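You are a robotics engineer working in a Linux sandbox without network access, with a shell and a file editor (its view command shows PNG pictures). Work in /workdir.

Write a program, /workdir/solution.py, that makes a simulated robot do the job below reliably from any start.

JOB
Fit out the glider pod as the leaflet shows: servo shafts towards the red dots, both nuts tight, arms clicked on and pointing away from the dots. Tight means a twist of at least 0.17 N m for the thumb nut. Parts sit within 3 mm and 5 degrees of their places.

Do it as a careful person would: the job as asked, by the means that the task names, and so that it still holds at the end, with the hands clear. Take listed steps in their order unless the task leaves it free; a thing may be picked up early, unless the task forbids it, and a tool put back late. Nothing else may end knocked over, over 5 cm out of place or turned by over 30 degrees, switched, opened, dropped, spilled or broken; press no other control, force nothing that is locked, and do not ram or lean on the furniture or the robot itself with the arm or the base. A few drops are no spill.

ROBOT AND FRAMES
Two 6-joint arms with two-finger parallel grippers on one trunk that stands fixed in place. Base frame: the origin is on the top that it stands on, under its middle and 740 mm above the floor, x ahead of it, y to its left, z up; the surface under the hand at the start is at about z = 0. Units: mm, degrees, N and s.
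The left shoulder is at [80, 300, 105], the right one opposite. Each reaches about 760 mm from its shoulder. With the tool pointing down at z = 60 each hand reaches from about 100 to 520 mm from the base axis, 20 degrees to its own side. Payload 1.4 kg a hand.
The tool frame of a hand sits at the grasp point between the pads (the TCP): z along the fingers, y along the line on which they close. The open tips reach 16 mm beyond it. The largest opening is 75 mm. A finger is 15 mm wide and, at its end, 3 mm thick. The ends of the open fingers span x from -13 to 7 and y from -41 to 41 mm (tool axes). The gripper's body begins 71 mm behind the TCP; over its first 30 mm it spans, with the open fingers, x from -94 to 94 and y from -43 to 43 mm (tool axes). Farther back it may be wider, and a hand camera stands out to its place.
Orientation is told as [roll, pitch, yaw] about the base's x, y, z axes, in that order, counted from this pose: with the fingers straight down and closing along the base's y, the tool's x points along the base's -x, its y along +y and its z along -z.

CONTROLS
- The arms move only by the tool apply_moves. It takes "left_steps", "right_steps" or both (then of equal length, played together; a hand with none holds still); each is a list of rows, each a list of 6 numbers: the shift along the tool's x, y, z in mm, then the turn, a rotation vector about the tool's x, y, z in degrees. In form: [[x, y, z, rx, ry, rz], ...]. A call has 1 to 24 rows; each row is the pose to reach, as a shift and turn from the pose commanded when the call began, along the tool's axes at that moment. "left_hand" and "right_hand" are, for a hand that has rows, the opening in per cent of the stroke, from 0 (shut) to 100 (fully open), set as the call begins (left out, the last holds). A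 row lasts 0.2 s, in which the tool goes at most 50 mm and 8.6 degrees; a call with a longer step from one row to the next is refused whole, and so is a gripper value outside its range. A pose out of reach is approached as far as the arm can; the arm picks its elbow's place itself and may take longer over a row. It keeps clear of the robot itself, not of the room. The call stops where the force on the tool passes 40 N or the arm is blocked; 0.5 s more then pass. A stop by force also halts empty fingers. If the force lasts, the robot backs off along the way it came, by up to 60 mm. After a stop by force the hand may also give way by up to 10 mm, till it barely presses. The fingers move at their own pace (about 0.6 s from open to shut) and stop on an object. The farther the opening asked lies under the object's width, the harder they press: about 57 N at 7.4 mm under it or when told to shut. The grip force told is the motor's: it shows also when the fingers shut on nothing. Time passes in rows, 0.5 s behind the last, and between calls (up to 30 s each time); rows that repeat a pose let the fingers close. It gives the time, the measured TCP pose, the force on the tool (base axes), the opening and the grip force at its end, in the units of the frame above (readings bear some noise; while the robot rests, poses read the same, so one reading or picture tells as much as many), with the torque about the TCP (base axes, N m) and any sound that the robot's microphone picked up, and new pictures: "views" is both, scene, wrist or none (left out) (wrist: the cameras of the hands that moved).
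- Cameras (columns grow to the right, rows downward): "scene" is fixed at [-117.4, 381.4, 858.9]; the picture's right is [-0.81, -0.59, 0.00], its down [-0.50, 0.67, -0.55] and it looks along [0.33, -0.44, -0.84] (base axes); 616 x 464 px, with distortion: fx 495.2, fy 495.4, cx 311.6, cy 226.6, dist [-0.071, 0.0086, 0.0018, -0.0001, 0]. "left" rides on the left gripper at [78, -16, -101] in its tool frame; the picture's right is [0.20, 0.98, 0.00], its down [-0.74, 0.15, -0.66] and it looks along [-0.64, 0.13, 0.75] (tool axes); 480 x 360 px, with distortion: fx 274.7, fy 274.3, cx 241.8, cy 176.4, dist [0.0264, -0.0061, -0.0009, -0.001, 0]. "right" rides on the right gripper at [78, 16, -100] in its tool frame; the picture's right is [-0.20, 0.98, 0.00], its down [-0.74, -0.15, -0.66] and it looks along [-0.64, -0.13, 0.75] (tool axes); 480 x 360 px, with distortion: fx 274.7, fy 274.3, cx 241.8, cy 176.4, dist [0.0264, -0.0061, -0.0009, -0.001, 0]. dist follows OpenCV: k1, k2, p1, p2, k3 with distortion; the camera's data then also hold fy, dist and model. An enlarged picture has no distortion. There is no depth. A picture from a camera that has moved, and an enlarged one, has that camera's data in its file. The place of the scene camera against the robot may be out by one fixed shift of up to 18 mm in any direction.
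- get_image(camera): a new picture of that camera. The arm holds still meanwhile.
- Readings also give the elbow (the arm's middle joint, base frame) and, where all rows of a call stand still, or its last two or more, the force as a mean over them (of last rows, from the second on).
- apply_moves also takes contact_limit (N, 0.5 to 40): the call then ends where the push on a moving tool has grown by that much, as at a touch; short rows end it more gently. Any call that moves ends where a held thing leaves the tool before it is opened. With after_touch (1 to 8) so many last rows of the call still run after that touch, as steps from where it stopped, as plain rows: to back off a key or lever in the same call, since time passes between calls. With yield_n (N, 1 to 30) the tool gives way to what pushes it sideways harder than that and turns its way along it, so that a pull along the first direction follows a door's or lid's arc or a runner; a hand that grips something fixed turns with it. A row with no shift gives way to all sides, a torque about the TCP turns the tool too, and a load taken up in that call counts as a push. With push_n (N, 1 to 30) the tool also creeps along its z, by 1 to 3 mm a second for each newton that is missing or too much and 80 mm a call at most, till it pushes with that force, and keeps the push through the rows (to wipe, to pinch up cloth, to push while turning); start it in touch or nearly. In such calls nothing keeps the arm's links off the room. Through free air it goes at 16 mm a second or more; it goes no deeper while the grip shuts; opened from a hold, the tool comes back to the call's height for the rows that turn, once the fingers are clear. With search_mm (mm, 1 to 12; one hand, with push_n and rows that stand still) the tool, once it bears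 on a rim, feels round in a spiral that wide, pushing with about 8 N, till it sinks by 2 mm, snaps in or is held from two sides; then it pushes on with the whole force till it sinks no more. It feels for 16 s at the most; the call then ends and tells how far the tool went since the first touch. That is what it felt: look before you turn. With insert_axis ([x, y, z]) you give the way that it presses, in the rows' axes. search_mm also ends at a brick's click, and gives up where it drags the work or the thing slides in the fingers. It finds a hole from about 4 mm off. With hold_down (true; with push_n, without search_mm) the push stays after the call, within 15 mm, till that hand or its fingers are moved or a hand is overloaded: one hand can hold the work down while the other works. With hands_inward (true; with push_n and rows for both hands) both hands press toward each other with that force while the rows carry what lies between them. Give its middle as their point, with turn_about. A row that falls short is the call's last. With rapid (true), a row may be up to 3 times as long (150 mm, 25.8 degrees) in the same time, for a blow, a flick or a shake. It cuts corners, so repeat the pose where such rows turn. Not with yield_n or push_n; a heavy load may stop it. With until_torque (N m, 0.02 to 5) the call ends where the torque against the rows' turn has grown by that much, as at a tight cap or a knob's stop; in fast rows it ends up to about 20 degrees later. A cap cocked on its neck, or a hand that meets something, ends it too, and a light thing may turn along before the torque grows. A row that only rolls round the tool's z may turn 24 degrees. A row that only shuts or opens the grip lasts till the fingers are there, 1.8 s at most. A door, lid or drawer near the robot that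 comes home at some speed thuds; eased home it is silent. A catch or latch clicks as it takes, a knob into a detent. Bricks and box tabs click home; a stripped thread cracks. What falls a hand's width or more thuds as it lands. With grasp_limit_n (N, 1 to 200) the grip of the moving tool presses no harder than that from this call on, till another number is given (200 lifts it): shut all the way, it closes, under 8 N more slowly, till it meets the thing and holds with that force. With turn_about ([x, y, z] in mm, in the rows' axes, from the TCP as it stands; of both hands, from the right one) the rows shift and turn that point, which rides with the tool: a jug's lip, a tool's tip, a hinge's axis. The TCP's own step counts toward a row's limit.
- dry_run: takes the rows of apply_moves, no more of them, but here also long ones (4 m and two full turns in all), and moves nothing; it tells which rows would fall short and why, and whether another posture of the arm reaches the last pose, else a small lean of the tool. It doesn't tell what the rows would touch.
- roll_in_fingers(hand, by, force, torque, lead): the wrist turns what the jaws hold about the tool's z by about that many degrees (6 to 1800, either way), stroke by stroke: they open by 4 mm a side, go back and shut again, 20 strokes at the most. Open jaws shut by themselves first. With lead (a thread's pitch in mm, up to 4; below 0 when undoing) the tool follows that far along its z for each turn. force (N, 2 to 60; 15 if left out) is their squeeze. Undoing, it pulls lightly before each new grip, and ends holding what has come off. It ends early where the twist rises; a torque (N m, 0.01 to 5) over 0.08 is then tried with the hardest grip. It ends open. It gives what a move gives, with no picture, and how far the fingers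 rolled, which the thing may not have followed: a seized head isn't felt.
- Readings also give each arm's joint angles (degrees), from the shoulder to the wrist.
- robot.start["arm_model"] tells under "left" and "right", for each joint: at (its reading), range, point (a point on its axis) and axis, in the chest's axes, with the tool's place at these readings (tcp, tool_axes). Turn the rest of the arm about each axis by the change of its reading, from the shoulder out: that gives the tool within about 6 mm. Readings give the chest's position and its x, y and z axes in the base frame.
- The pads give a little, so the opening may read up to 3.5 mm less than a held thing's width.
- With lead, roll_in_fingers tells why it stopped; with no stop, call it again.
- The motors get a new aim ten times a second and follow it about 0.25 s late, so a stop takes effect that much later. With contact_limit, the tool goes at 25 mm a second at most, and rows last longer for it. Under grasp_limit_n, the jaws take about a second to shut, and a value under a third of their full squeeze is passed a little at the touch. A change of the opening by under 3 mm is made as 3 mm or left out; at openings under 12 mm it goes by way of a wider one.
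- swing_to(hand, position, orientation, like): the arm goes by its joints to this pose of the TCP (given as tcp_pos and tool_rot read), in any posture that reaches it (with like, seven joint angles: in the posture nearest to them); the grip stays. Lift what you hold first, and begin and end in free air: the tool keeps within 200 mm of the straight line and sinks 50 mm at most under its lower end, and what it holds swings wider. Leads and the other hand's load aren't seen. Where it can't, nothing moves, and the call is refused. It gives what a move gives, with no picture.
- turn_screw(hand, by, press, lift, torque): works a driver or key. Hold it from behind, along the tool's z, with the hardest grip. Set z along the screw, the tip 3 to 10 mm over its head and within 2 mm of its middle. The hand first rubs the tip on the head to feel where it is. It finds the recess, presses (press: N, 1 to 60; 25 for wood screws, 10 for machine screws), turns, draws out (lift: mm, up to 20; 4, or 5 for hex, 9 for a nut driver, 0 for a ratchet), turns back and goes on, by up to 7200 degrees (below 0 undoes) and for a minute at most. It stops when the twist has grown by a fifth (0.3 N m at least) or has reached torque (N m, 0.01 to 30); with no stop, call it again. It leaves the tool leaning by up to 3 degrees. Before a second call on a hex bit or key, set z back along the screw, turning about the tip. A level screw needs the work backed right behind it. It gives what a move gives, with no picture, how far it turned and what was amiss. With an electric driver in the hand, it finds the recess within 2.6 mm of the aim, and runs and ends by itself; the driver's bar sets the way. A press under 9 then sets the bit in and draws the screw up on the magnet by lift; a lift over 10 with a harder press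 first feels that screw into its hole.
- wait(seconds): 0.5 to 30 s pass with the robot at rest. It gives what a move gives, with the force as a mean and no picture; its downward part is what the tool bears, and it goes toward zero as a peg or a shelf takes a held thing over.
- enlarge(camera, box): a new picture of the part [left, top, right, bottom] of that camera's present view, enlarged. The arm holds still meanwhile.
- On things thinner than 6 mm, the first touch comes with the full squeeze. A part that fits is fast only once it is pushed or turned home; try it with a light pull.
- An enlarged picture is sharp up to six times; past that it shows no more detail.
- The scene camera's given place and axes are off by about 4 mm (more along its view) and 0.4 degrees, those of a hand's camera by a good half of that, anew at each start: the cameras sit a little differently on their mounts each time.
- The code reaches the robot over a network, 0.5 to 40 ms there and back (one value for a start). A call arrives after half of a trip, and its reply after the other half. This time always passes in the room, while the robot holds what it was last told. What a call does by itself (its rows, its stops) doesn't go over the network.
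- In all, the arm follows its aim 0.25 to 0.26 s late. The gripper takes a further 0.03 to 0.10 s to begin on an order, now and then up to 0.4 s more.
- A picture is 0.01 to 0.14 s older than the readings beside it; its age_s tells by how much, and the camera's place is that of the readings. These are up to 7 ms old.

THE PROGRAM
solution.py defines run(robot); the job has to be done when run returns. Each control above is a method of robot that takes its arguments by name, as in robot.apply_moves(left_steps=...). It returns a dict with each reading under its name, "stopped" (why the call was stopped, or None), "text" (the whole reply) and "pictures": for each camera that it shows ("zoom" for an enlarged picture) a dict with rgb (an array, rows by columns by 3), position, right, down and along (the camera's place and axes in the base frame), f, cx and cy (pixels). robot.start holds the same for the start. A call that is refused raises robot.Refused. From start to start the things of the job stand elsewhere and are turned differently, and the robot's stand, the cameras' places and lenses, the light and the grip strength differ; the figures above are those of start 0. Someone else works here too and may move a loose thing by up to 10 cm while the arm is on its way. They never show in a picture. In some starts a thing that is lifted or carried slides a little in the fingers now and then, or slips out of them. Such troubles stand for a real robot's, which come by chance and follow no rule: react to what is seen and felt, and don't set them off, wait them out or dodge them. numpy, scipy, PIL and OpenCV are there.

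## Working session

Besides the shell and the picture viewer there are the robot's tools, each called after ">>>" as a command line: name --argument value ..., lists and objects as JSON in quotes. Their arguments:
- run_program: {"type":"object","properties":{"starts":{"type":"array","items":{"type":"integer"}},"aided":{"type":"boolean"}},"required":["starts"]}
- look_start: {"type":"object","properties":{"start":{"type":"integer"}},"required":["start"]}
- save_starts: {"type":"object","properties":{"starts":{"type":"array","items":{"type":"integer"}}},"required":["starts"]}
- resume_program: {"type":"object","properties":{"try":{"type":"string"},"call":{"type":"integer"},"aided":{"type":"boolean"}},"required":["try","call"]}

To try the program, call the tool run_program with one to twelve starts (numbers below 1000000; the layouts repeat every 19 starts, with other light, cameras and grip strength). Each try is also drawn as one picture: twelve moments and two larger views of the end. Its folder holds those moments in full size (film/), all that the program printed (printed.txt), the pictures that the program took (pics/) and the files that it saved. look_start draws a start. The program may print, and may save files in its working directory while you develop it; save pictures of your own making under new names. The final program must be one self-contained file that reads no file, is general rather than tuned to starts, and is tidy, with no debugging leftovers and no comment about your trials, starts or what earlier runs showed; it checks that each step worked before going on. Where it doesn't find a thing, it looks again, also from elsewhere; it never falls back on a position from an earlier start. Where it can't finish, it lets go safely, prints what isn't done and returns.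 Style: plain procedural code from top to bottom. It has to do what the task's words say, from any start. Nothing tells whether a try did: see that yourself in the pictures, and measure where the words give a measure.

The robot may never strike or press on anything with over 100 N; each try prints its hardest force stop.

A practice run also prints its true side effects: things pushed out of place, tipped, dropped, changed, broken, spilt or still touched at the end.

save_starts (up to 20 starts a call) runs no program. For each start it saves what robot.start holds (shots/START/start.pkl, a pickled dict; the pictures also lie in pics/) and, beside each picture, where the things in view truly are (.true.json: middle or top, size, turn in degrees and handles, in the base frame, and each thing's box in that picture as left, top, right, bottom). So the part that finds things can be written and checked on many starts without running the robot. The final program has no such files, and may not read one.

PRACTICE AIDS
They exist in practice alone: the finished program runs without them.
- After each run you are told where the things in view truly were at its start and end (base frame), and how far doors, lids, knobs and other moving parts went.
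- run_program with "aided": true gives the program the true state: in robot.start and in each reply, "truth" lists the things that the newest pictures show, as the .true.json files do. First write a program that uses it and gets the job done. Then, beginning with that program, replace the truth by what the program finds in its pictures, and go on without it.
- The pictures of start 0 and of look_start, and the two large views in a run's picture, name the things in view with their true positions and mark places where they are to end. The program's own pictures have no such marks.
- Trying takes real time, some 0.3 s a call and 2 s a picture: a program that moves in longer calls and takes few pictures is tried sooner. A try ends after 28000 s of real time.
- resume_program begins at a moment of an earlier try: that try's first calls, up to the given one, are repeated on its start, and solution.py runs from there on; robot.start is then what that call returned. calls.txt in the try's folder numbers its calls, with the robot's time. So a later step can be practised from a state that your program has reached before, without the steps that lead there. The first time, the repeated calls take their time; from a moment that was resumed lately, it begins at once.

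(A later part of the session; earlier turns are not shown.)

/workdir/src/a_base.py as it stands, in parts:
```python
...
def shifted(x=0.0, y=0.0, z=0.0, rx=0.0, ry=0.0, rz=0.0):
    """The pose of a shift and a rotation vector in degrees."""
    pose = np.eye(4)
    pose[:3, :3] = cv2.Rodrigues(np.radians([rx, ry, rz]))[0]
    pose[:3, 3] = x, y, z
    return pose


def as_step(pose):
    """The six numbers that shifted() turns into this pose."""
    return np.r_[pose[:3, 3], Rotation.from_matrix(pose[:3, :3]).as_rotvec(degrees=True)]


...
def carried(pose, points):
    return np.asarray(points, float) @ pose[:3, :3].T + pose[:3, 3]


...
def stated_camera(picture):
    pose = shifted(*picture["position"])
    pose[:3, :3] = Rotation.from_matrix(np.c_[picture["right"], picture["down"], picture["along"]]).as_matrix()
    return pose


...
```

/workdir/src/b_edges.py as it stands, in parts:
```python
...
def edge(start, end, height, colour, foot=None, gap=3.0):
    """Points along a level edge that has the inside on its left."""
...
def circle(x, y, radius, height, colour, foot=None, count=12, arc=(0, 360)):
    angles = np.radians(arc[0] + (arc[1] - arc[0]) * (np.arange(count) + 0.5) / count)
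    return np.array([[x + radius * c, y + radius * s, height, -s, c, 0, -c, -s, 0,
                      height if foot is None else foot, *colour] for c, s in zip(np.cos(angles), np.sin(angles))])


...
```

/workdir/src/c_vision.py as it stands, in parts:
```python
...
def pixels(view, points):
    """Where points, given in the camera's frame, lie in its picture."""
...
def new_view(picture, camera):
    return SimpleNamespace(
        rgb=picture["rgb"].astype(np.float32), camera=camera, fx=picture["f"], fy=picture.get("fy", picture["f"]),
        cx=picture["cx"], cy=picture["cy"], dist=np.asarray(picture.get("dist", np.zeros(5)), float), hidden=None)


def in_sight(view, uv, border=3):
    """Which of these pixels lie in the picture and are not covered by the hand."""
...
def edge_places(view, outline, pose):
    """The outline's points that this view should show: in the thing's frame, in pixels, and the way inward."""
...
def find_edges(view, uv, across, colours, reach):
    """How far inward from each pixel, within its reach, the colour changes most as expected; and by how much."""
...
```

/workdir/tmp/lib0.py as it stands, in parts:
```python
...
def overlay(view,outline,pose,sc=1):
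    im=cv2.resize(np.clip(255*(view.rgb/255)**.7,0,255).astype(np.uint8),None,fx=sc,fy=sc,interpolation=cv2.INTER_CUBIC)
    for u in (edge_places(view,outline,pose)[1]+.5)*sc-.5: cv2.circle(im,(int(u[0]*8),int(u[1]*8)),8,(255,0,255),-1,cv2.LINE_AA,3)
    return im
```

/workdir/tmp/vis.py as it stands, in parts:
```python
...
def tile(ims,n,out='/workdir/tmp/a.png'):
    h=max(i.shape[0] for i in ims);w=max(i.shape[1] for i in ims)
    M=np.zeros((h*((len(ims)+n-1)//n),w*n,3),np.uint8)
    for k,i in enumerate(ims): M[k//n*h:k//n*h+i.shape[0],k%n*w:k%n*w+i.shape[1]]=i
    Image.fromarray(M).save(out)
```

```bash
cd /workdir && cat src/b_edges.py src/c_vision.py tmp/lib0.py tmp/vis.py tmp/lm.py tmp/mg.py; cat solution.py
```

```text
# ---------------------------------------------------------------- the things' outlines
# An outline is a list of edge points: place, direction along and inward, the height of the edge where its
# wall faces the camera, and the mix of red, green and blue that rises from the outside to the inside.

BRIGHT, DARK = np.ones(3) / 3, -np.ones(3) / 3
RED, BLUE = np.array([1.0, -1.0, 0.0]), np.array([-0.25, -0.25, 0.8])
UNSEEN = np.nan


def edge(start, end, height, colour, foot=None, gap=3.0):
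    """Points along a level edge that has the inside on its left."""
    start, end = np.array(start, float), np.array(end, float)
    length = norm(end - start)
    count = max(2, round(length / gap))
    dx, dy = (end - start) / length
    return np.array([[*(start + (end - start) * (k + 0.5) / count), height, dx, dy, 0, -dy, dx, 0,
                      height if foot is None else foot, *colour] for k in range(count)])


def polygon(corners, height, colour, foot=None, gap=3.0):
    return np.vstack([edge(a, b, height, colour, foot, gap) for a, b in zip(corners, corners[1:] + corners[:1])])


def box_corners(x, y, half_x, half_y):
    return [(x - half_x, y - half_y), (x + half_x, y - half_y), (x + half_x, y + half_y), (x - half_x, y + half_y)]


def circle(x, y, radius, height, colour, foot=None, count=12, arc=(0, 360)):
    angles = np.radians(arc[0] + (arc[1] - arc[0]) * (np.arange(count) + 0.5) / count)
    return np.array([[x + radius * c, y + radius * s, height, -s, c, 0, -c, -s, 0,
                      height if foot is None else foot, *colour] for c, s in zip(np.cos(angles), np.sin(angles))])


def ridge(corners, inward, colour, gap=2.0):
    """Points along a line through corners in space."""
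    rows = []
    for start, end in zip(np.array(corners[:-1], float), np.array(corners[1:], float)):
        count = max(2, round(norm(end - start) / gap))
        for k in range(count):
            point = start + (end - start) * (k + 0.5) / count
            rows.append([*point, *(end - start) / norm(end - start), *inward, point[2], *colour])
    return np.array(rows)


def finger_outline(width):
    rows = []
    for side in (-1, 1):
        back = [(8, side * (width / 2 + y), z) for y, z in ((3.25, 12.8), (5.65, -0.3), (7.9, -11.7), (13.2, -24.2))]
        pad = [(x, side * width / 2, z) for x, z in ((6, 15.4), (-2.8, 15.3), (-4.6, 13.4), (-15, 1.8), (-22, -8))]
        rows += [ridge(back, (0, -side, 0), DARK), ridge(pad, (0, side, 0), DARK)]
    return np.vstack(rows)


# ---------------------------------------------------------------- fitting outlines to pictures

def pixels(view, points):
    """Where points, given in the camera's frame, lie in its picture."""
    depth = np.maximum(points[..., 2], 1.0)
    x, y = points[..., 0] / depth, points[..., 1] / depth
    k1, k2, p1, p2, _ = view.dist
    r2 = np.minimum(x * x + y * y, 2.0)
    grow = 1 + k1 * r2 + k2 * r2 * r2
    u = x * grow + 2 * p1 * x * y + p2 * (r2 + 2 * x * x)
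    v = y * grow + 2 * p2 * x * y + p1 * (r2 + 2 * y * y)
    return np.stack([view.fx * u + view.cx, view.fy * v + view.cy], -1)


def new_view(picture, camera):
    return SimpleNamespace(
        rgb=picture["rgb"].astype(np.float32), camera=camera, fx=picture["f"], fy=picture.get("fy", picture["f"]),
        cx=picture["cx"], cy=picture["cy"], dist=np.asarray(picture.get("dist", np.zeros(5)), float), hidden=None)


def in_sight(view, uv, border=3):
    """Which of these pixels lie in the picture and are not covered by the hand."""
    rows, columns = view.rgb.shape[:2]
    u, v = uv[..., 0], uv[..., 1]
    inside = (u > border) & (u < columns - 1 - border) & (v > border) & (v < rows - 1 - border)
    if view.hidden is not None:
        inside &= ~view.hidden[np.clip(v, 0, rows - 1).astype(int), np.clip(u, 0, columns - 1).astype(int)]
    return inside


def edge_places(view, outline, pose):
    """The outline's points that this view should show: in the thing's frame, in pixels, and the way inward."""
    to_camera = inv(view.camera) @ pose
    eye = inv(to_camera)[:3, 3]
    points, along, inward = outline[:, 0:3].copy(), outline[:, 3:6], outline[:, 6:9]
    facing = ((eye - points) * inward).sum(1) < 0
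    points[:, 2] = np.where(facing, outline[:, 9], points[:, 2])
    usable = np.isfinite(points[:, 2])
    points[~usable] = 0
    seen = carried(to_camera, points)
    uv = pixels(view, seen)
    tangent = pixels(view, carried(to_camera, points + 0.1 * along)) - uv
    across = tangent[:, ::-1] * (1, -1) / np.maximum(norm(tangent, axis=1), 1e-9)[:, None]
    across *= np.sign(((pixels(view, carried(to_camera, points + 0.1 * inward)) - uv) * across).sum(1))[:, None]
    usable &= (seen[:, 2] > 20) & in_sight(view, uv)
    return points[usable], uv[usable], across[usable], outline[usable, 10:13], view.fx / seen[usable, 2]


def find_edges(view, uv, across, colours, reach):
    """How far inward from each pixel, within its reach, the colour changes most as expected; and by how much."""
    steps = np.linspace(-1, 1, 25)[None] * reach[:, None]
    half = np.maximum(0.9, reach / 10)[:, None]
    sideways = across[:, ::-1] * (1, -1)
    rise = 0
    for sign in (1, -1):
        for lane in (-1, 0, 1):
            at = (uv + lane * sideways)[:, None] + across[:, None] * (steps + sign * half)[..., None]
            samples = cv2.remap(view.rgb, at.astype(np.float32), None, cv2.INTER_LINEAR, borderMode=cv2.BORDER_REPLICATE)
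            rise = rise + sign * np.einsum("nsc,nc->ns", samples, colours) / 3
    favoured = rise * (1 - 0.4 * np.linspace(-1, 1, 25) ** 2)
    peak = np.zeros(rise.shape, bool)
    peak[:, 1:-1] = (rise[:, 1:-1] >= rise[:, :-2]) & (rise[:, 1:-1] >= rise[:, 2:])
    best = np.clip(np.argmax(np.where(peak, favoured, -1e9), 1), 1, 23)
    row = np.arange(len(uv))
    before, top, after = rise[row, best - 1], rise[row, best], rise[row, best + 1]
    fine = np.clip(0.5 * (before - after) / np.minimum(before - 2 * top + after, -1e-6), -1, 1)
    return steps[row, best] + fine * reach / 12, np.where(peak[row, best], top, 0)


def fit(views, outline, guess, spread, reach):
    """Moves a thing from its guessed pose till its outline lies on the edges in the views.

    spread tells how far it may be off along and about its own axes, and reach (mm) how far edges are
    looked for at first. Gives the pose, the share of the points in sight that found their edge, and their number.
    """
    pose, stiffness = guess, 1 / np.asarray(spread, float) ** 2
    reaches = [reach * 0.6 ** k for k in range(9) if reach * 0.6 ** k > 0.9] + [0.8, 0.8]
    nudges = [shifted(*step) for step in np.eye(6) * 0.01]
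    for reach in reaches:
        slopes, misses, scales, count = [], [], [], 0
        for view in views:
            points, uv, across, colours, zoom = edge_places(view, outline, pose)
            if not len(points):
                continue
            span = np.maximum(reach * zoom, 2.0)
            offset, rise = find_edges(view, uv, across, colours, span)
            good = rise > 9
            count += len(points)
            to_camera = inv(view.camera) @ pose
            moved = [((pixels(view, carried(to_camera @ nudge, points)) - uv) * across).sum(1) / 0.01 for nudge in nudges]
            slopes.append(np.array(moved).T[good])
            misses.append(offset[good])
            scales.append(span[good] / 4)
        if sum(map(len, misses)) < 6:
            return SimpleNamespace(pose=guess, share=0.0, hits=0)
        slopes, misses, scales = np.vstack(slopes), np.concatenate(misses), np.concatenate(scales)
        strayed, step = as_step(inv(guess) @ pose), np.zeros(6)
        for soften in (3, 2, 1.3, 1, 1):
            weights = 1 / (1 + ((misses - slopes @ step) / (scales * soften)) ** 2) ** 2 / scales ** 2
            step = np.linalg.solve(slopes.T @ (slopes * weights[:, None]) + np.diag(stiffness),
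                                   slopes.T @ (weights * misses) - stiffness * strayed)
        pose = pose @ shifted(*step)
    hits = int((abs(misses - slopes @ step) < 1.5 * scales).sum())
    return SimpleNamespace(pose=pose, share=hits / count, hits=hits)
exec(''.join(open(f'/workdir/src/{n}.py').read() for n in('a_base','b_edges','c_vision')))
import pickle
from PIL import Image
np.set_printoptions(precision=2,suppress=True,linewidth=200)
from vis import tile
def overlay(view,outline,pose,sc=1):
    im=cv2.resize(np.clip(255*(view.rgb/255)**.7,0,255).astype(np.uint8),None,fx=sc,fy=sc,interpolation=cv2.INTER_CUBIC)
    for u in (edge_places(view,outline,pose)[1]+.5)*sc-.5: cv2.circle(im,(int(u[0]*8),int(u[1]*8)),8,(255,0,255),-1,cv2.LINE_AA,3)
    return im
import numpy as np, cv2, pickle
from scipy.spatial.transform import Rotation as Rot
from scipy.optimize import least_squares
from PIL import Image
np.set_printoptions(precision=2,suppress=True,linewidth=200)
def camT(p):
    T=np.eye(4); R=np.stack([p['right'],p['down'],p['along']],1); T[:3,:3]=Rot.from_matrix(R).as_matrix(); T[:3,3]=p['position']; return T
def proj(p,T,X):
    c=(np.asarray(X,float)-T[:3,3])@T[:3,:3]; x=c[...,0]/c[...,2]; y=c[...,1]/c[...,2]
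    if 'dist' in p:
        k1,k2,p1,p2,k3=p['dist']; r2=np.minimum(x*x+y*y,2); g=1+k1*r2+k2*r2*r2
        x,y=x*g+2*p1*x*y+p2*(r2+2*x*x),y*g+p1*(r2+2*y*y)+2*p2*x*y
    return np.stack([p['f']*x+p['cx'],p.get('fy',p['f'])*y+p['cy']],-1)
def rays(p,T,uv):
    uv=np.asarray(uv,float).reshape(-1,1,2)
    K=np.array([[p['f'],0,p['cx']],[0,p.get('fy',p['f']),p['cy']],[0,0,1]])
    n=cv2.undistortPoints(uv,K,np.asarray(p.get('dist',np.zeros(5)),float)).reshape(-1,2)
    return np.c_[n,np.ones(len(n))]@T[:3,:3].T
def onz(p,T,uv,z):
    d=rays(p,T,uv); return T[:3,3]+d*((z-T[2,3])/d[:,2])[:,None]
def tri(obs):
    A=np.zeros((3,3));b=np.zeros(3)
    for p,T,uv in obs:
        d=rays(p,T,uv)[0];d/=np.linalg.norm(d);M=np.eye(3)-np.outer(d,d);A+=M;b+=M@T[:3,3]
    return np.linalg.solve(A,b)
def ortho(p,T,x0,x1,y0,y1,z,s):
    xs=np.arange(x1,x0,-1/s);ys=np.arange(y1,y0,-1/s)
    X,Y=np.meshgrid(xs,ys,indexing='ij');uv=proj(p,T,np.stack([X,Y,X*0+z],-1)).astype(np.float32)
    return cv2.remap(p['rgb'],uv[...,0],uv[...,1],cv2.INTER_CUBIC)
def dT(v):
    T=np.eye(4);T[:3,:3]=Rot.from_rotvec(np.radians(v[3:6])).as_matrix();T[:3,3]=v[:3];return T
from scipy.ndimage import map_coordinates
def seg(a,b,step=2.0,trim=1.0):
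    a=np.array(a,float);b=np.array(b,float);return a,b
def line(a,b,n,trim=0.1):
    a=np.array(a,float);b=np.array(b,float);t=np.linspace(trim,1-trim,n)[:,None]
    d=(b-a)/np.linalg.norm(b-a);return np.c_[a+(b-a)*t,np.tile(d,(n,1))]
def poly(pts,z,n=8):
    return np.vstack([line([*pts[i],z],[*pts[(i+1)%len(pts)],z],n) for i in range(len(pts))])
def rect(cx,cy,a,b,z,n=8): return poly([(cx-a,cy-b),(cx+a,cy-b),(cx+a,cy+b),(cx-a,cy+b)],z,n)
def circ(cx,cy,r,z,n=12,a0=0,a1=360):
    t=np.radians(a0+(a1-a0)*(np.arange(n)+.5)/n);return np.c_[cx+r*np.cos(t),cy+r*np.sin(t),t*0+z,-np.sin(t),np.cos(t),t*0]
def search(p,T,M,w,rng,thr=8):
    # M: points+tangents, ccw seen from above; w: rgb weight, positive= brighter inside
    uv=proj(p,T,M[:,:3]);t=proj(p,T,M[:,:3]+0.1*M[:,3:6])-uv;t/=np.linalg.norm(t,axis=1)[:,None]
    n=np.c_[t[:,1],-t[:,0]]  # inward
    s=np.arange(-rng-1.5,rng+1.51,0.5)
    g=p['rgb'].astype(np.float32)
    prof=0
    for k in (-1,0,1):
        q=uv[:,None]+n[:,None]*s[None,:,None]+k*t[:,None]
        q=q.astype(np.float32)
        prof=prof+cv2.remap(g,q[...,0],q[...,1],cv2.INTER_LINEAR,borderMode=cv2.BORDER_REPLICATE)/3
    v=np.einsum('nsc,nc->ns',prof,w)
    d=v[:,4:]-v[:,:-4];ss=s[2:-2]
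    i=1+np.argmax(d[:,1:-1]*(1-0.3*(ss[1:-1]/rng)**2),1);r=np.arange(len(M))
    a,b,c=d[r,i-1],d[r,i],d[r,i+1]
    o=ss[i]+0.25*np.clip((a-c)/np.minimum(a-2*b+c,-1e-6),-2,2)
    H,W=g.shape[:2]
    ok=(b>thr)&(uv[:,0]>3)&(uv[:,0]<W-4)&(uv[:,1]>3)&(uv[:,1]<H-4)&(((M[:,:3]-T[:3,3])@T[:3,2])>10)
    return uv+n*o[:,None],n,ok
def draw(p,T,X,sc=2,col=(255,0,255)):
    im=cv2.resize(p['rgb'],None,fx=sc,fy=sc,interpolation=cv2.INTER_CUBIC)
    X=X[((X-T[:3,3])@T[:3,2])>10]
    for u in (proj(p,T,X)+.5)*sc-.5:
        if abs(u).max()<5000: cv2.circle(im,(int(u[0]*8),int(u[1]*8)),8,col,-1,cv2.LINE_AA,3)
    return im
def og(p,T,x0,x1,y0,y1,z,s,step=10,O=None):
    if O is not None: T=np.linalg.inv(O)@T
    im=ortho(p,T,x0,x1,y0,y1,z,s)
    for x in range(int(np.ceil(x0/step))*step,int(x1)+1,step):
        r=int(round((x1-x)*s));cv2.line(im,(0,r),(8,r),(255,0,255),1);cv2.putText(im,str(x),(9,r+4),0,.35,(255,0,255))
        for y in range(int(np.ceil(y0/step))*step,int(y1)+1,step):
            c=int(round((y1-y)*s));cv2.circle(im,(c,r),1,(0,255,255),-1)
    for y in range(int(np.ceil(y0/step))*step,int(y1)+1,step*2):
        c=int(round((y1-y)*s));cv2.putText(im,str(y),(c-8,10),0,.35,(255,0,255))
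    return im
def pose(x,y,z,yaw): return dT([x,y,z,0,0,yaw])
def tile(ims,n,out='/workdir/tmp/a.png'):
    h=max(i.shape[0] for i in ims);w=max(i.shape[1] for i in ims)
    M=np.zeros((h*((len(ims)+n-1)//n),w*n,3),np.uint8)
    for k,i in enumerate(ims): M[k//n*h:k//n*h+i.shape[0],k%n*w:k%n*w+i.shape[1]]=i
    Image.fromarray(M).save(out)
import sys;sys.path.insert(0,'/workdir/tmp')
from vis import *
log=pickle.load(open(sys.argv[1],'rb')); n=int(sys.argv[2])
ims=[]
for a in sys.argv[3:]:
    i,j=map(int,a.split(':')); im=log[i]['pics'][j]['rgb'].copy()
    im=(255*(im/255.)**0.7).astype(np.uint8)
    cv2.putText(im,a,(3,14),0,0.5,(255,0,255),1); ims.append(im)
tile(ims,n)
import sys,numpy as np
from PIL import Image
out=sys.argv[1]; n=int(sys.argv[2]); fs=sys.argv[3:]
ims=[Image.open(f).convert('RGB') for f in fs]
w=max(i.width for i in ims);h=max(i.height for i in ims)
r=(len(ims)+n-1)//n
M=Image.new('RGB',(w*n,h*r))
for k,i in enumerate(ims): M.paste(i,((k%n)*w,(k//n)*h))
M.save(out)
import numpy as np, pickle, time
np.set_printoptions(precision=2,suppress=True,linewidth=200)
def run(robot):
    log=[]
    def shot(h,zooms,tag=''):
        r=robot.wait(seconds=0.5)
        pics=[robot.get_image(camera=h)['pictures'][h]]
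        for b in zooms: pics.append(robot.enlarge(camera=h,box=b)['pictures']['zoom'])
        log.append(dict(h=h,r=r,pics=pics,tag=tag,start={k:v for k,v in robot.start.items() if k!='pictures'}))
        print(len(log)-1,tag,r[h+'_tcp_pos'],r[h+'_tool_rot'],r[h+'_gripper_width'])
    def go(h,p,o):
        try: robot.swing_to(hand=h,position=p,orientation=o); return True
        except robot.Refused as e: print('refused',p,o); return False
    def zoom_at(h,X,half=45):
        p=robot.get_image(camera=h)['pictures'][h];c=np.array(X)-p['position'];z=c@p['along']
        u,v=p['cx']+p['f']*(c@p['right'])/z,p['cy']+p['f']*(c@p['down'])/z
        u=np.clip(u,half*4/3,479-half*4/3);v=np.clip(v,half,359-half)
        return [[int(u-half*4/3),int(v-half),int(u+half*4/3),int(v+half)]]
    for h,sg in(('right',-1),('left',1)):
        go(h,[250,sg*330,120],[0,0,0])
        for o in(100,50,20,0):
            robot.apply_moves(**{h+'_steps':[[0]*6]*5,h+'_hand':o})
            shot(h,[[120,60,360,240]]+([[135,105,215,165],[275,95,355,155]] if o==100 else []),f'fingers {o}')
        robot.apply_moves(**{h+'_steps':[[0]*6]*5,h+'_hand':100})
    h='left'
    for X,tag,z in(((395,51,30),'servo',85),((397,225,20),'battery',75)):
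        for yaw in(0,-60,-110,-150,50):
            if go(h,[X[0],X[1],z],[0,0,yaw]): shot(h,zoom_at(h,X,70),tag)
    go(h,[250,330,120],[0,0,0]);h='right'
    for X,tag,z in(((334,-243,20),'arm',60),((243,-318,10),'nut',55),((285,-90,65),'stud',105)):
        for yaw in(0,60,120,-60):
            if go(h,[X[0],X[1],z],[0,0,yaw]): shot(h,zoom_at(h,X,45),tag)
    pickle.dump(log,open('log.pkl','wb'))
```

View /workdir/start0/pics/000_scene.png

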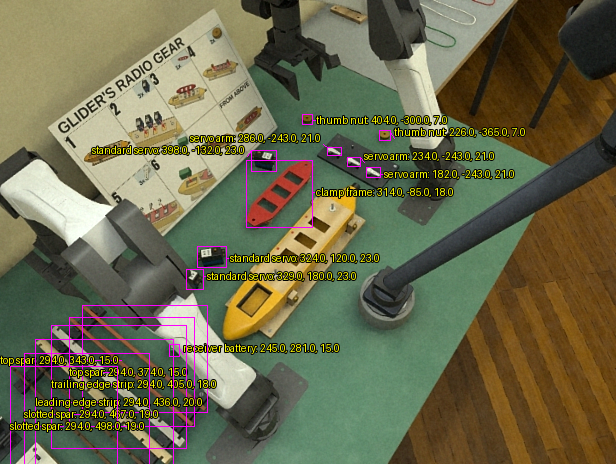

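```bash
cd /workdir && export OMP_NUM_THREADS=1 && python -c "
import pickle
log=pickle.load(open('runs/007_start1/log.pkl','rb'))
for i,e in enumerate(log): print(i,e['h'],e['tag'],len(e['pics']),e['r'][e['h']+'_tcp_pos'],e['r'][e['h']+'_tool_rot'])
"; cat shots/1/pics/*scene*.true.json | head -c 3000; ls runs/007_start1; python tmp/lm.py runs/007_start1/log.pkl 3 8:1 9:1 10:1 11:1 12:1 13:1
```

```text
0 right fingers 100 4 [250.0, -330.0, 119.8] [0.0, 0.3, -0.2]
1 right fingers 50 2 [249.9, -329.9, 119.8] [0.0, 0.3, -0.1]
2 right fingers 20 2 [249.9, -329.5, 119.9] [-0.1, 0.1, 0.0]
3 right fingers 0 2 [249.8, -329.8, 119.9] [-0.1, 0.1, -0.1]
4 left fingers 100 4 [250.6, 329.9, 119.9] [0.0, 0.0, -0.1]
5 left fingers 50 2 [250.5, 329.9, 119.9] [0.1, 0.0, -0.1]
6 left fingers 20 2 [250.5, 329.9, 119.9] [0.1, 0.0, -0.1]
7 left fingers 0 2 [250.4, 330.0, 119.8] [0.0, 0.0, -0.1]
8 left servo 2 [394.0, 48.8, 85.5] [-0.4, -0.1, -0.6]
9 left servo 2 [395.0, 51.2, 86.7] [0.1, -0.3, -59.7]
10 left servo 2 [395.2, 51.3, 82.8] [-0.3, 0.1, -109.9]
11 left servo 2 [395.0, 51.8, 83.4] [-0.3, -0.1, -149.9]
12 left servo 2 [394.2, 50.4, 86.2] [-0.3, 0.0, 49.8]
13 left battery 2 [397.9, 224.7, 74.1] [0.4, 0.1, 0.2]
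14 left battery 2 [397.3, 225.7, 73.7] [0.0, 0.0, -59.7]
15 left battery 2 [396.7, 225.8, 73.8] [-0.3, 0.0, -109.8]
16 left battery 2 [396.5, 224.2, 75.4] [0.0, -0.1, 49.7]
17 right arm 2 [333.9, -242.5, 59.8] [0.1, 0.0, 0.1]
18 right arm 2 [333.9, -242.8, 59.0] [0.1, 0.1, 59.9]
19 right arm 2 [334.5, -243.7, 59.7] [0.2, -0.2, 120.0]
20 right arm 2 [333.6, -242.4, 60.3] [0.2, -0.1, -59.7]
21 right nut 2 [242.5, -317.3, 55.4] [-0.1, 0.4, 0.0]
22 right nut 2 [244.1, -318.1, 54.9] [0.1, 0.0, 59.9]
23 right nut 2 [244.0, -318.1, 55.1] [-0.1, 0.0, 119.7]
24 right nut 2 [241.8, -317.6, 54.4] [-0.1, 0.3, -59.9]
25 right stud 2 [284.6, -89.7, 105.8] [0.3, -0.2, -0.1]
26 right stud 2 [285.4, -90.4, 105.2] [0.1, -0.2, 59.9]
27 right stud 2 [285.7, -90.2, 104.8] [0.2, -0.1, 119.8]
28 right stud 2 [285.1, -89.4, 104.0] [-0.3, 0.0, -59.7]
{"time_s": 0.0, "things": [{"name": "standard servo", "centre": [464.0, 234.0, 23.0], "size": [20.0, 54.0, 46.0], "yaw": 32.0, "tilt": 0, "foot_top_z": [0.0, 46.0], "box": [126, 235, 152, 267]}, {"name": "standard servo", "centre": [395.0, 51.0, 23.0], "size": [20.0, 54.0, 46.0], "yaw": -107.0, "tilt": 0, "foot_top_z": [0.0, 46.0], "box": [241, 224, 256, 256]}, {"name": "standard servo", "centre": [419.0, 136.0, 23.0], "size": [20.0, 54.0, 46.0], "yaw": -106.0, "tilt": 0, "foot_top_z": [0.0, 46.0], "box": [191, 233, 208, 264]}, {"name": "clamp frame", "centre": [414.0, -85.0, 18.0], "size": [202.0, 56.0, 4.0], "yaw": -90.0, "tilt": 0, "foot_top_z": [16.0, 20.0], "box": [260, 174, 363, 229]}, {"name": "receiver battery", "centre": [397.0, 225.0, 15.0], "size": [52.0, 29.0, 29.0], "yaw": 45.0, "tilt": 0, "foot_top_z": [0.0, 29.0], "box": [141, 269, 175, 295]}, {"name": "servo arm", "centre": [282.0, -243.0, 21.0], "size": [12.0, 33.0, 10.0], "yaw": -90.0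, "tilt": 0, "foot_top_z": [16.0, 26.0], "box": [416, 215, 429, 231]}, {"name": "servo arm", "centre": [334.0, -243.0, 21.0], "size": [12.0, 33.0, 10.0], "yaw": -90.0, "tilt": 0, "foot_top_z": [16.0, 26.0], "box": [402, 192, 414, 207]}, {"name": "servo arm", "centre": [386.0, -243.0, 21.0], "size": [12.0, 33.0, 10.0], "yaw": -90.0, "tilt": 0, "foot_top_z": [16.0, 26.0], "box": [387, 170, 400, 185]}, {"name": "thumb nut", "centre": [483.0, -55.0, 7.0], "size": [25.0, 24.0, 13.0], "yaw": 13.0, "tilt": 0, "foot_top_z": [0.0, 13.0], "box": [274, 173, 288, 187]}, {"name": "thumb nut", "centre": [243.0, -318.0, 7.0], "size": [25.0, 24.0, 13.0], "yaw": -38.0, "tilt": 0, "foot_top_z": [0.0, 13.0], "box": [461, 219, 475, 233]}, {"name": "top spar", "centre": [394.0, 343.0, 15.0], "size": [312.0, 6.0, 6.0], "yaw": 0.0, "tilt": 0, "foot_top_z": [12.0, 18.0], "box": [79, 276, 102, 329]}, {"name": "top spar", "centre": [394.0, 374.0, 15.0], "size": [312.0, 6.0, 6.0], "yaw": 0.0, "tilt": 0, "foot_top_z": [12.0, 18.0]}, {"name": "trailing edge strip", "centre": [394.0, 405.0, 18.0], "size": [328.0, 13.0, 12.0], "yaw": 0.0, "tilt": 0, "foot_top_z": [12.0, 24.0], "box": [62, 352, 71, 364]}, {"name": "leading edge strip", "centre": [394.0, 436.0, 20.0], "size": [328.0, 14.0, 16.0], "yaw": 0.0, "tilt": 0, "foot_top_z": [12.0, 28.0], "box": [46, 357, 57, 372]}, {"name": "slotted spar", "centre": [394.0, 467.0, 19.0], "size": [328.0, 4.0, 14.0], "yaw": 0.0, "tilt": 0, "foot_top_z": [12.0, 26.0], "box": [-3, 261, 56, 439]}, {"name": "slotted spar", "centre": [394.0, 498.0, 19.0], "size": [328.0, 4.0, 14.0], "yaw": 0.0, "tilt": 0, "foot_top_z": [12.0, 26.0], "box": [-8, 294, 38, 449]}]}calls.txt
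film
film.png
log.pkl
pics
printed.txt
solution.py
```

View /workdir/tmp/a.png

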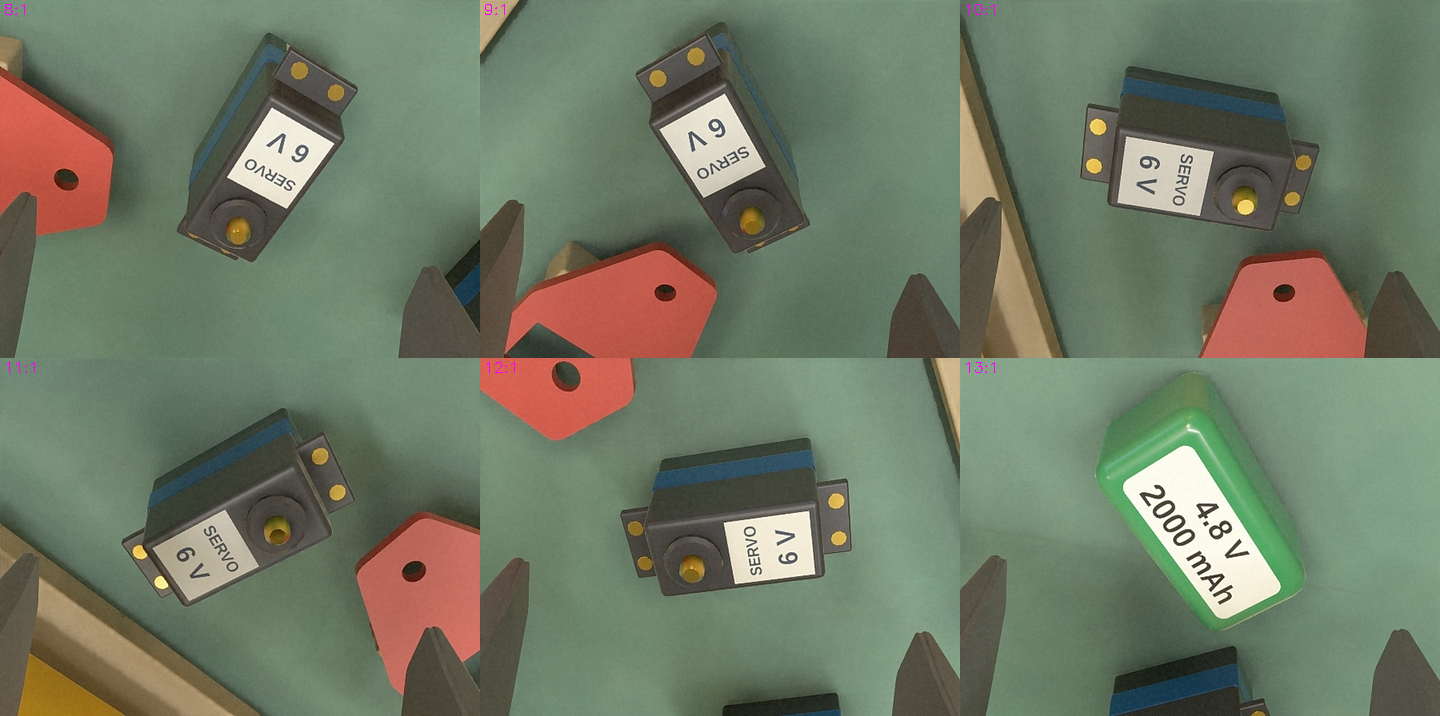

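```bash
cd /workdir && export OMP_NUM_THREADS=1 && python tmp/lm.py runs/007_start1/log.pkl 4 17:1 18:1 19:1 20:1 21:1 22:1 23:1 24:1 25:1 26:1 27:1 28:1
```

```text
(no output)
```

View /workdir/tmp/a.png

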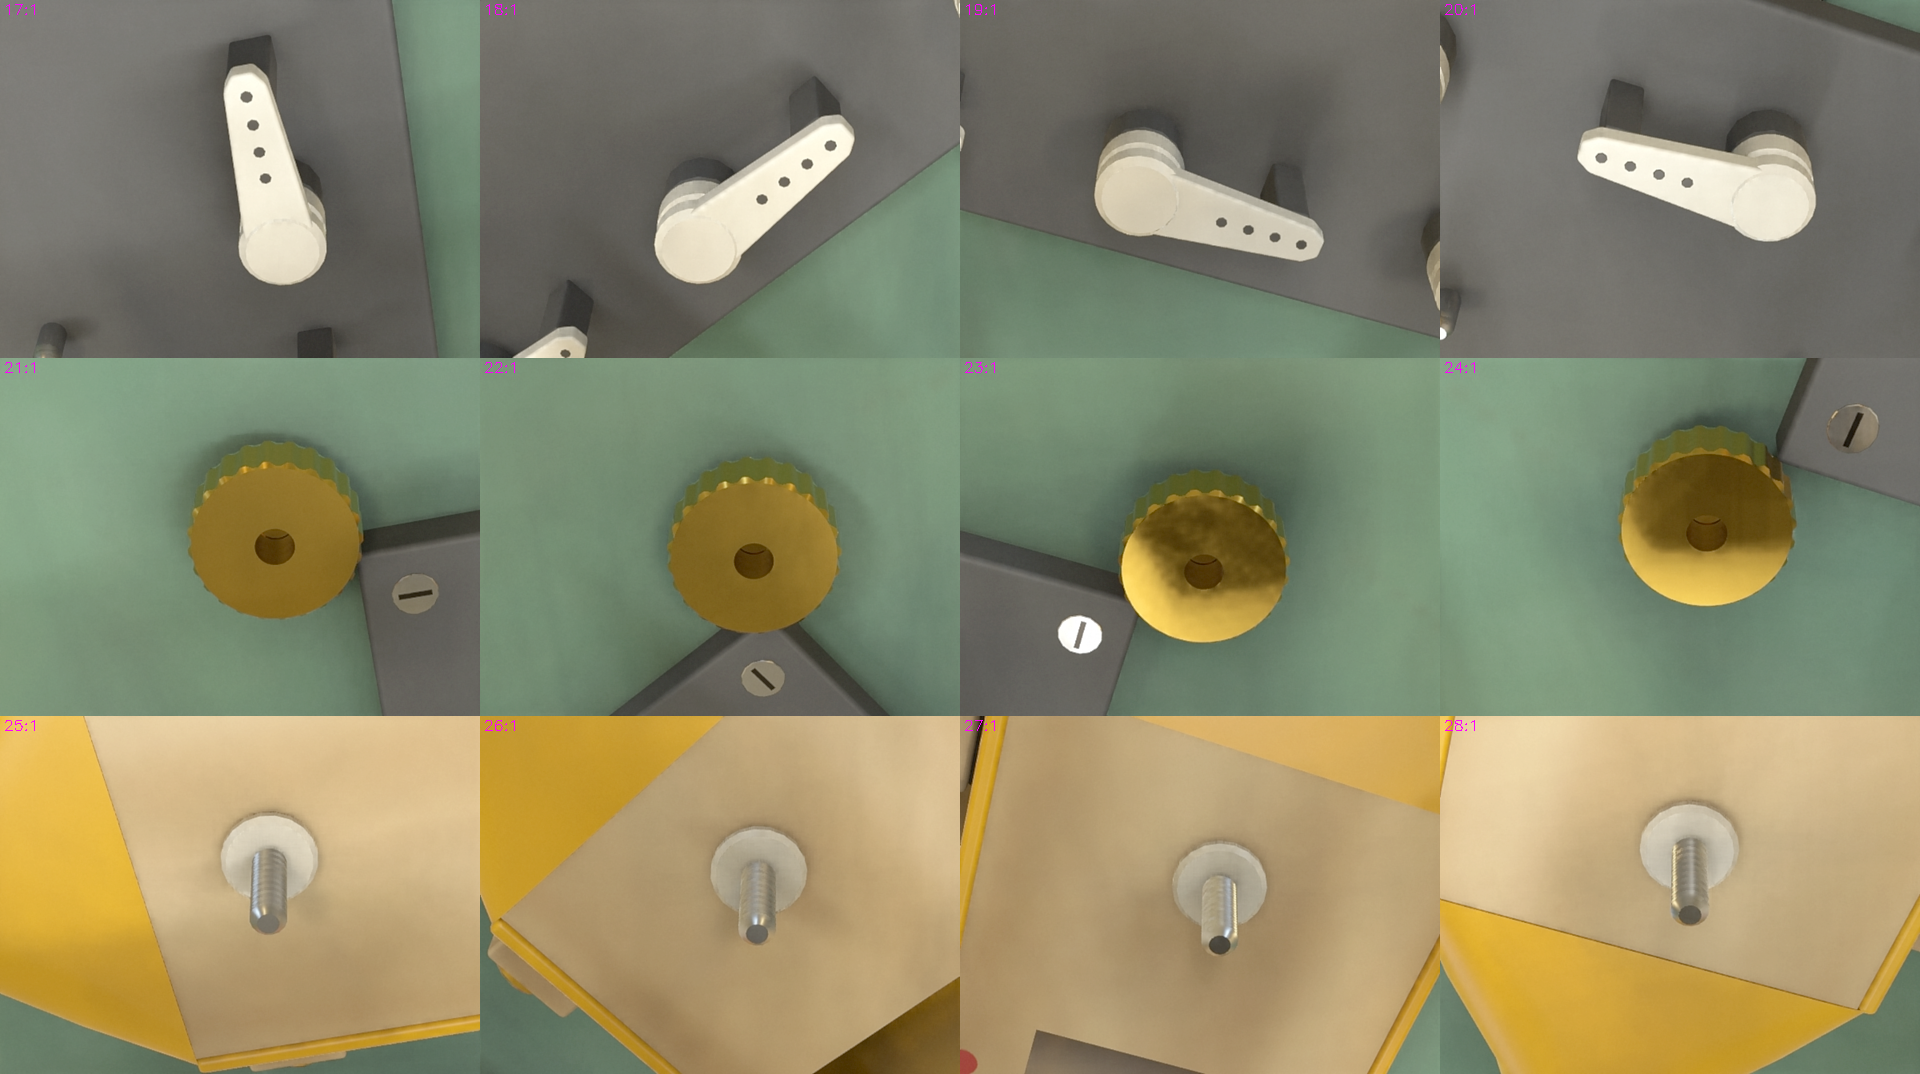

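```bash
cd /workdir && export OMP_NUM_THREADS=1 && cat > tmp/meas.py <<'EOF'
import sys;sys.path.insert(0,'/workdir/tmp')
from lib0 import *
log=pickle.load(open('/workdir/runs/007_start1/log.pkl','rb'))
def ray(view,uv):
    return view.camera[:3,:3]@np.array([(uv[0]-view.cx)/view.fx,(uv[1]-view.cy)/view.fy,1])
def views_for(ids,pose,point,clicks):
    vs=[];ps=[]
    for i,c in zip(ids,clicks):
        p=log[i]['pics'][1];v=new_view(p,stated_camera(p));X=carried(pose,point);d=ray(v,c)
        Y=v.camera[:3,3]+d*(X[2]-v.camera[2,3])/d[2]
        vs.append(v);ps.append(shifted(*(Y-X))@pose)
    return vs,ps
def measure(vs,ps,fn,P,free,reaches=(1.5,1,1,.6,.6,.5,.5),prior=(20,20,20,3,3,10)):
    P=dict(P);ps0=list(ps)
    for reach in reaches:
        obs=[]
        for v,p in zip(vs,ps):
            o=fn(P);eye=inv(inv(v.camera)@p)[:3,3]
            facing=((eye-o[:,:3])*o[:,6:9]).sum(1)<0
            z=np.where(facing,o[:,9],o[:,2]);ok=np.isfinite(z)
            pts=np.c_[o[:,:2],np.nan_to_num(z)];ok&=in_sight(v,pixels(v,carried(inv(v.camera)@p,pts)))
            points,uv,across,col,zoom=edge_places(v,o,p)
            off,rise=find_edges(v,uv,across,col,np.maximum(reach*zoom,2));g=rise>9
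            obs.append((np.where(ok)[0][g],facing,(uv+across*off[:,None])[g],across[g]))
        def res(x):
            Q=dict(P);Q.update(zip(free,x));o=fn(Q);out=[]
            for k,(v,p,(idx,facing,tgt,ac)) in enumerate(zip(vs,ps,obs)):
                pp=p@shifted(*x[len(free)+6*k:][:6])
                pts=np.c_[o[:,:2],np.where(facing,o[:,9],o[:,2])][idx]
                out.append(((pixels(v,carried(inv(v.camera)@pp,pts))-tgt)*ac).sum(1))
                out.append(as_step(inv(ps0[k])@pp)/prior)
            return np.concatenate(out)
        s=least_squares(res,np.r_[[P[k] for k in free],np.zeros(6*len(vs))],loss='cauchy',f_scale=reach*1.5,max_nfev=15)
        P.update(zip(free,s.x));ps=[p@shifted(*s.x[len(free)+6*k:][:6]) for k,p in enumerate(ps)]
    print({k:round(float(P[k]),2) for k in free},'med',np.median(abs(s.fun)))
    return P,ps
EOF
cat > tmp/m_servo.py <<'EOF'
from meas import *
YEL=np.array([.7,.3,-.7])
def rectp(x0,x1,hy,z,col,foot=None,n=6):
    c=[(x0,-hy),(x1,-hy),(x1,hy),(x0,hy)]
    return np.vstack([edge(a,b,z,col,foot,gap=norm(np.subtract(a,b))/n) for a,b in zip(c,c[1:]+c[:1])])
def fn(P):
    o=[rectp(P['l0'],P['l1'],P['lw'],P['top'],BRIGHT)]
    for sx in(-1,1):
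        for sy in(-1,1): o.append(circle(sx*P['ex'],sy*P['ey'],P['er'],P['fz'],YEL,count=8))
        o.append(edge((sx*27,-sx*P['fw']),(sx*27,sx*P['fw']),P['fz'],DARK,P['fb'],gap=P['fw']/3))
        o.append(edge((sx*19,sx*P['w']),(-sx*19,sx*P['w']),P['top']-.4,DARK,0.3,gap=38/8))
        for s in(-1,1):
            a,b=(sx*21.5,s*P['fw']),(sx*26.5,s*P['fw'])
            o.append(edge(*((a,b) if sx*s<0 else (b,a)),P['fz'],DARK,P['fb']))
        e=edge((sx*18,sx*P['w']),(-sx*18,sx*P['w']),np.nan,BLUE,P['b0'],gap=4);o.append(e)
        e=edge((sx*18,sx*P['w']),(-sx*18,sx*P['w']),np.nan,-BLUE,P['b1'],gap=4);o.append(e)
    o.append(circle(P['sx'],0,P['sr'],45.5,YEL,P['sb'],count=12))
    return np.vstack(o)
P=dict(l0=-18.5,l1=.5,lw=8.5,top=39,ex=24,ey=5,er=2,fz=30,fb=28,fw=9.5,w=10,b0=8,b1=15,sx=10,sr=2.5,sb=41)
vs,ps=views_for(range(8,13),shifted(395,51,0,rz=-17),(10,0,46),[(238,232),(272,223),(285,207),(279,176),(212,213)])
ps=[fit([v],fn(P)[:24],p,[6,6,8,.5,.5,6],3).pose for v,p in zip(vs,ps)]
P,ps=measure(vs,ps,fn,P,[k for k in P],reaches=(2.5,2,1.5,1,1,.6,.6,.5))
tile([overlay(v,fn(P),p) for v,p in zip(vs,ps)],3)
EOF
cd tmp && python m_servo.py
```

```text
{'l0': -17.67, 'l1': 1.51, 'lw': 8.08, 'top': 38.97, 'ex': 24.16, 'ey': 4.82, 'er': 1.85, 'fz': 29.37, 'fb': 26.75, 'fw': 8.8, 'w': 9.55, 'b0': -40890358.96, 'b1': 23939547.02, 'sx': 9.92, 'sr': 2.43, 'sb': 41.89} med 0.1364804244105433
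```

View /workdir/tmp/a.png

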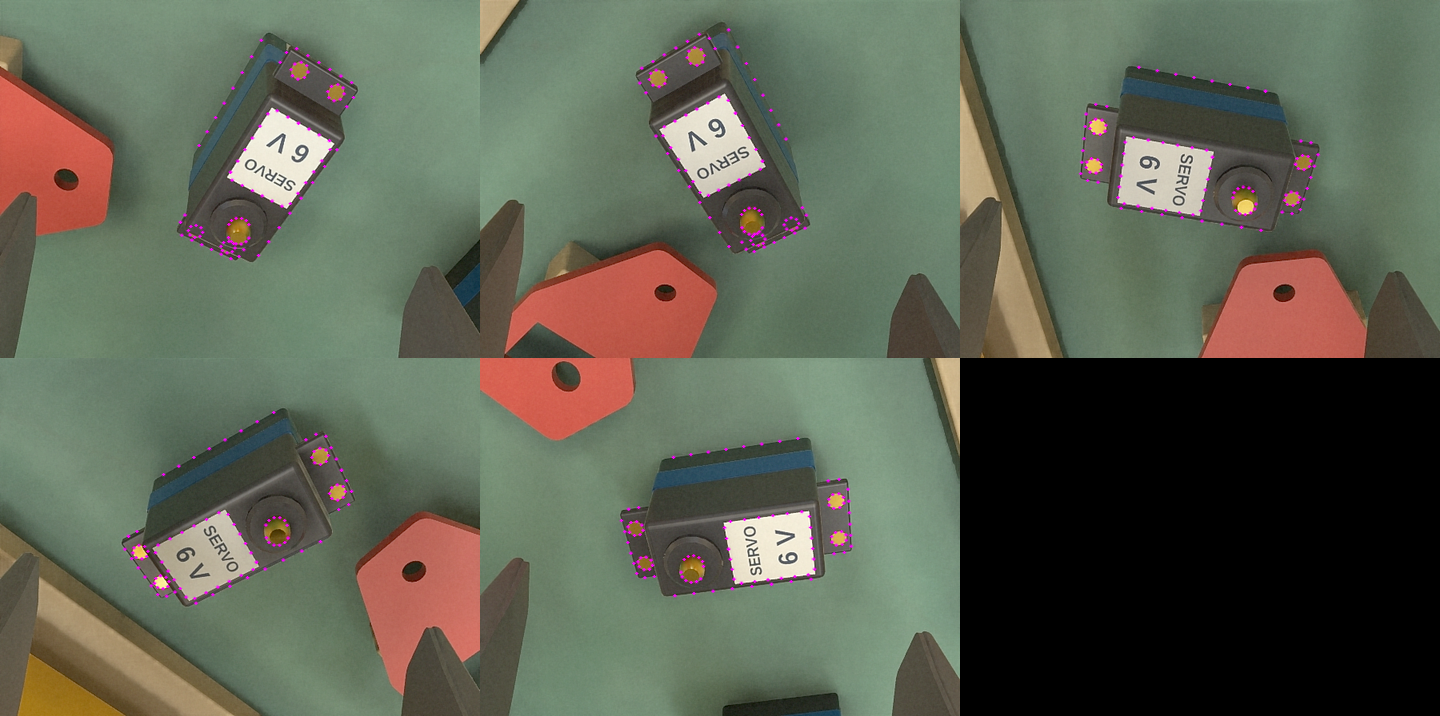

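```bash
cd /workdir/tmp && export OMP_NUM_THREADS=1 && cat > m_rest.py <<'EOF'
from meas import *
def ed(a,b,z,col,foot,n): return edge(a,b,z,col,foot,gap=norm(np.subtract(a,b))/n)
ims=[]
def fn(P):
    o=[circle(0,0,P['r'],P['zt'],BRIGHT,0,count=14,arc=(-120,120))]
    o.append(ed((-6,P['w0']),(-24,P['w1']),P['zl'],BRIGHT,P['zb'],8))
    o.append(ed((-24,-P['w1']),(-6,-P['w0']),P['zl'],BRIGHT,P['zb'],8))
    o.append(ed((P['tip'],1),(P['tip'],-1),P['zl'],BRIGHT,P['zb'],3))
    for k in range(4): o.append(circle(P['d0']+P['dd']*k,0,P['dr'],P['zl'],DARK,count=6))
    return np.vstack(o)
P=dict(r=6,zt=9.7,w0=4.8,w1=3,zl=9.8,zb=7.5,tip=-27,d0=-11.5,dd=-4,dr=.8)
vs,ps=views_for(range(17,21),shifted(344,-243,16),(-17.5,0,10),[(256,138),(315,173),(302,234),(205,170)])
ps=[fit([v],fn(P),p,[3,3,8,.5,.5,6],3).pose for v,p in zip(vs,ps)]
P,ps=measure(vs,ps,fn,P,[k for k in P if k not in('r','zt')],reaches=(1.5,1,1,.6,.6,.5))
ims+=[overlay(v,fn(P),p) for v,p in zip(vs,ps)]
YEL=np.array([.8,.0,-.8])
def fn(P):
    return np.vstack([circle(0,0,P['r'],13,YEL,P['zb'],count=36),circle(0,0,P['h'],13,DARK,count=12)])
P=dict(r=12,zb=0,h=2.8)
vs,ps=views_for(range(21,25),shifted(243,-318,0),(0,0,13),[(275,189),(273,203),(243,214),(266,176)])
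ps=[fit([v],fn(P),p,[3,3,8,.5,.5,.1],3).pose for v,p in zip(vs,ps)]
P,ps=measure(vs,ps,fn,P,['zb','h'],reaches=(1.5,1,1,.6,.6,.5),prior=(20,20,20,1,1,1))
ims+=[overlay(v,fn(P),p) for v,p in zip(vs,ps)]
def fn(P):
    return np.vstack([circle(0,0,7,1.5,BLUE,0,count=24),circle(0,0,P['r'],P['top'],DARK,count=12)])
P=dict(r=1.4,top=22)
vs,ps=views_for(range(25,29),shifted(285,-90,56.2),(0,0,1.5),[(269,142),(278,157),(259,170),(249,134)])
for v,p,c in zip(vs,ps,[(268,207),(277,217),(259,229),(250,199)]):
    p=fit([v],fn(P)[:24],p,[3,3,8,.1,.1,.1],2).pose
    zs=np.arange(10,35,.1);uv=pixels(v,carried(inv(v.camera)@p,np.c_[zs*0,zs*0,zs]));k=np.argmin(norm(uv-c,axis=1));print('stud top',zs[k],norm(uv[k]-c))
    ims.append(overlay(v,fn(P),p))
def fn(P):
    a,b=P['a'],P['b']
    return np.vstack([ed((-a+3,-b),(a-3,-b),29,BRIGHT,None,10),ed((a-3,b),(-a+3,b),29,BRIGHT,None,10),ed((a,-b+3),(a,b-3),29,BRIGHT,None,5),ed((-a,b-3),(-a,-b+3),29,BRIGHT,None,5)])
P=dict(a=21.5,b=9.5)
for i in range(13,17):
    p=log[i]['pics'][1];v=new_view(p,stated_camera(p))
    m=(p['rgb'].min(2)>150).astype(np.uint8);n,l,st,c=cv2.connectedComponentsWithStats(m);k=1+np.argmax(st[1:,4])
    cs=max(cv2.findContours((l==k).astype(np.uint8),0,1)[0],key=len)[:,0]
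    X=[]
    for u in cs: d=ray(v,u);X.append(v.camera[:3,3]+d*(29-v.camera[2,3])/d[2])
    print('batt label',cv2.minAreaRect(np.float32(X)[:,:2]));ims.append(p['rgb'])
tile(ims,4)
EOF
python m_rest.py
```

```text
{'w0': 4.72, 'w1': 2.99, 'zl': 9.49, 'zb': 6.37, 'tip': -28.01, 'd0': -12.59, 'dd': -4.15, 'dr': 0.79} med 0.11993199398791471
{'zb': 5.39, 'h': 2.86} med 0.20809299588972258
stud top 18.699999999999967 3.5143483858878195
stud top 17.49999999999997 4.3401516150992645
stud top 17.099999999999973 2.8994801547545768
stud top 19.29999999999997 1.3890842275492503Traceback (most recent call last):
  File "/workdir/tmp/m_rest.py", line 42, in <module>
    print('batt label',cv2.minAreaRect(np.float32(X)[:,:2]));ims.append(p['rgb'])
                       ~~~~~~~~~~~~~~~^^^^^^^^^^^^^^^^^^^^^
cv2.error: OpenCV(4.12.0) /io/opencv/modules/imgproc/src/convhull.cpp:143: error: (-215:Assertion failed) total >= 0 && (depth == CV_32F || depth == CV_32S) in function 'convexHull'
```

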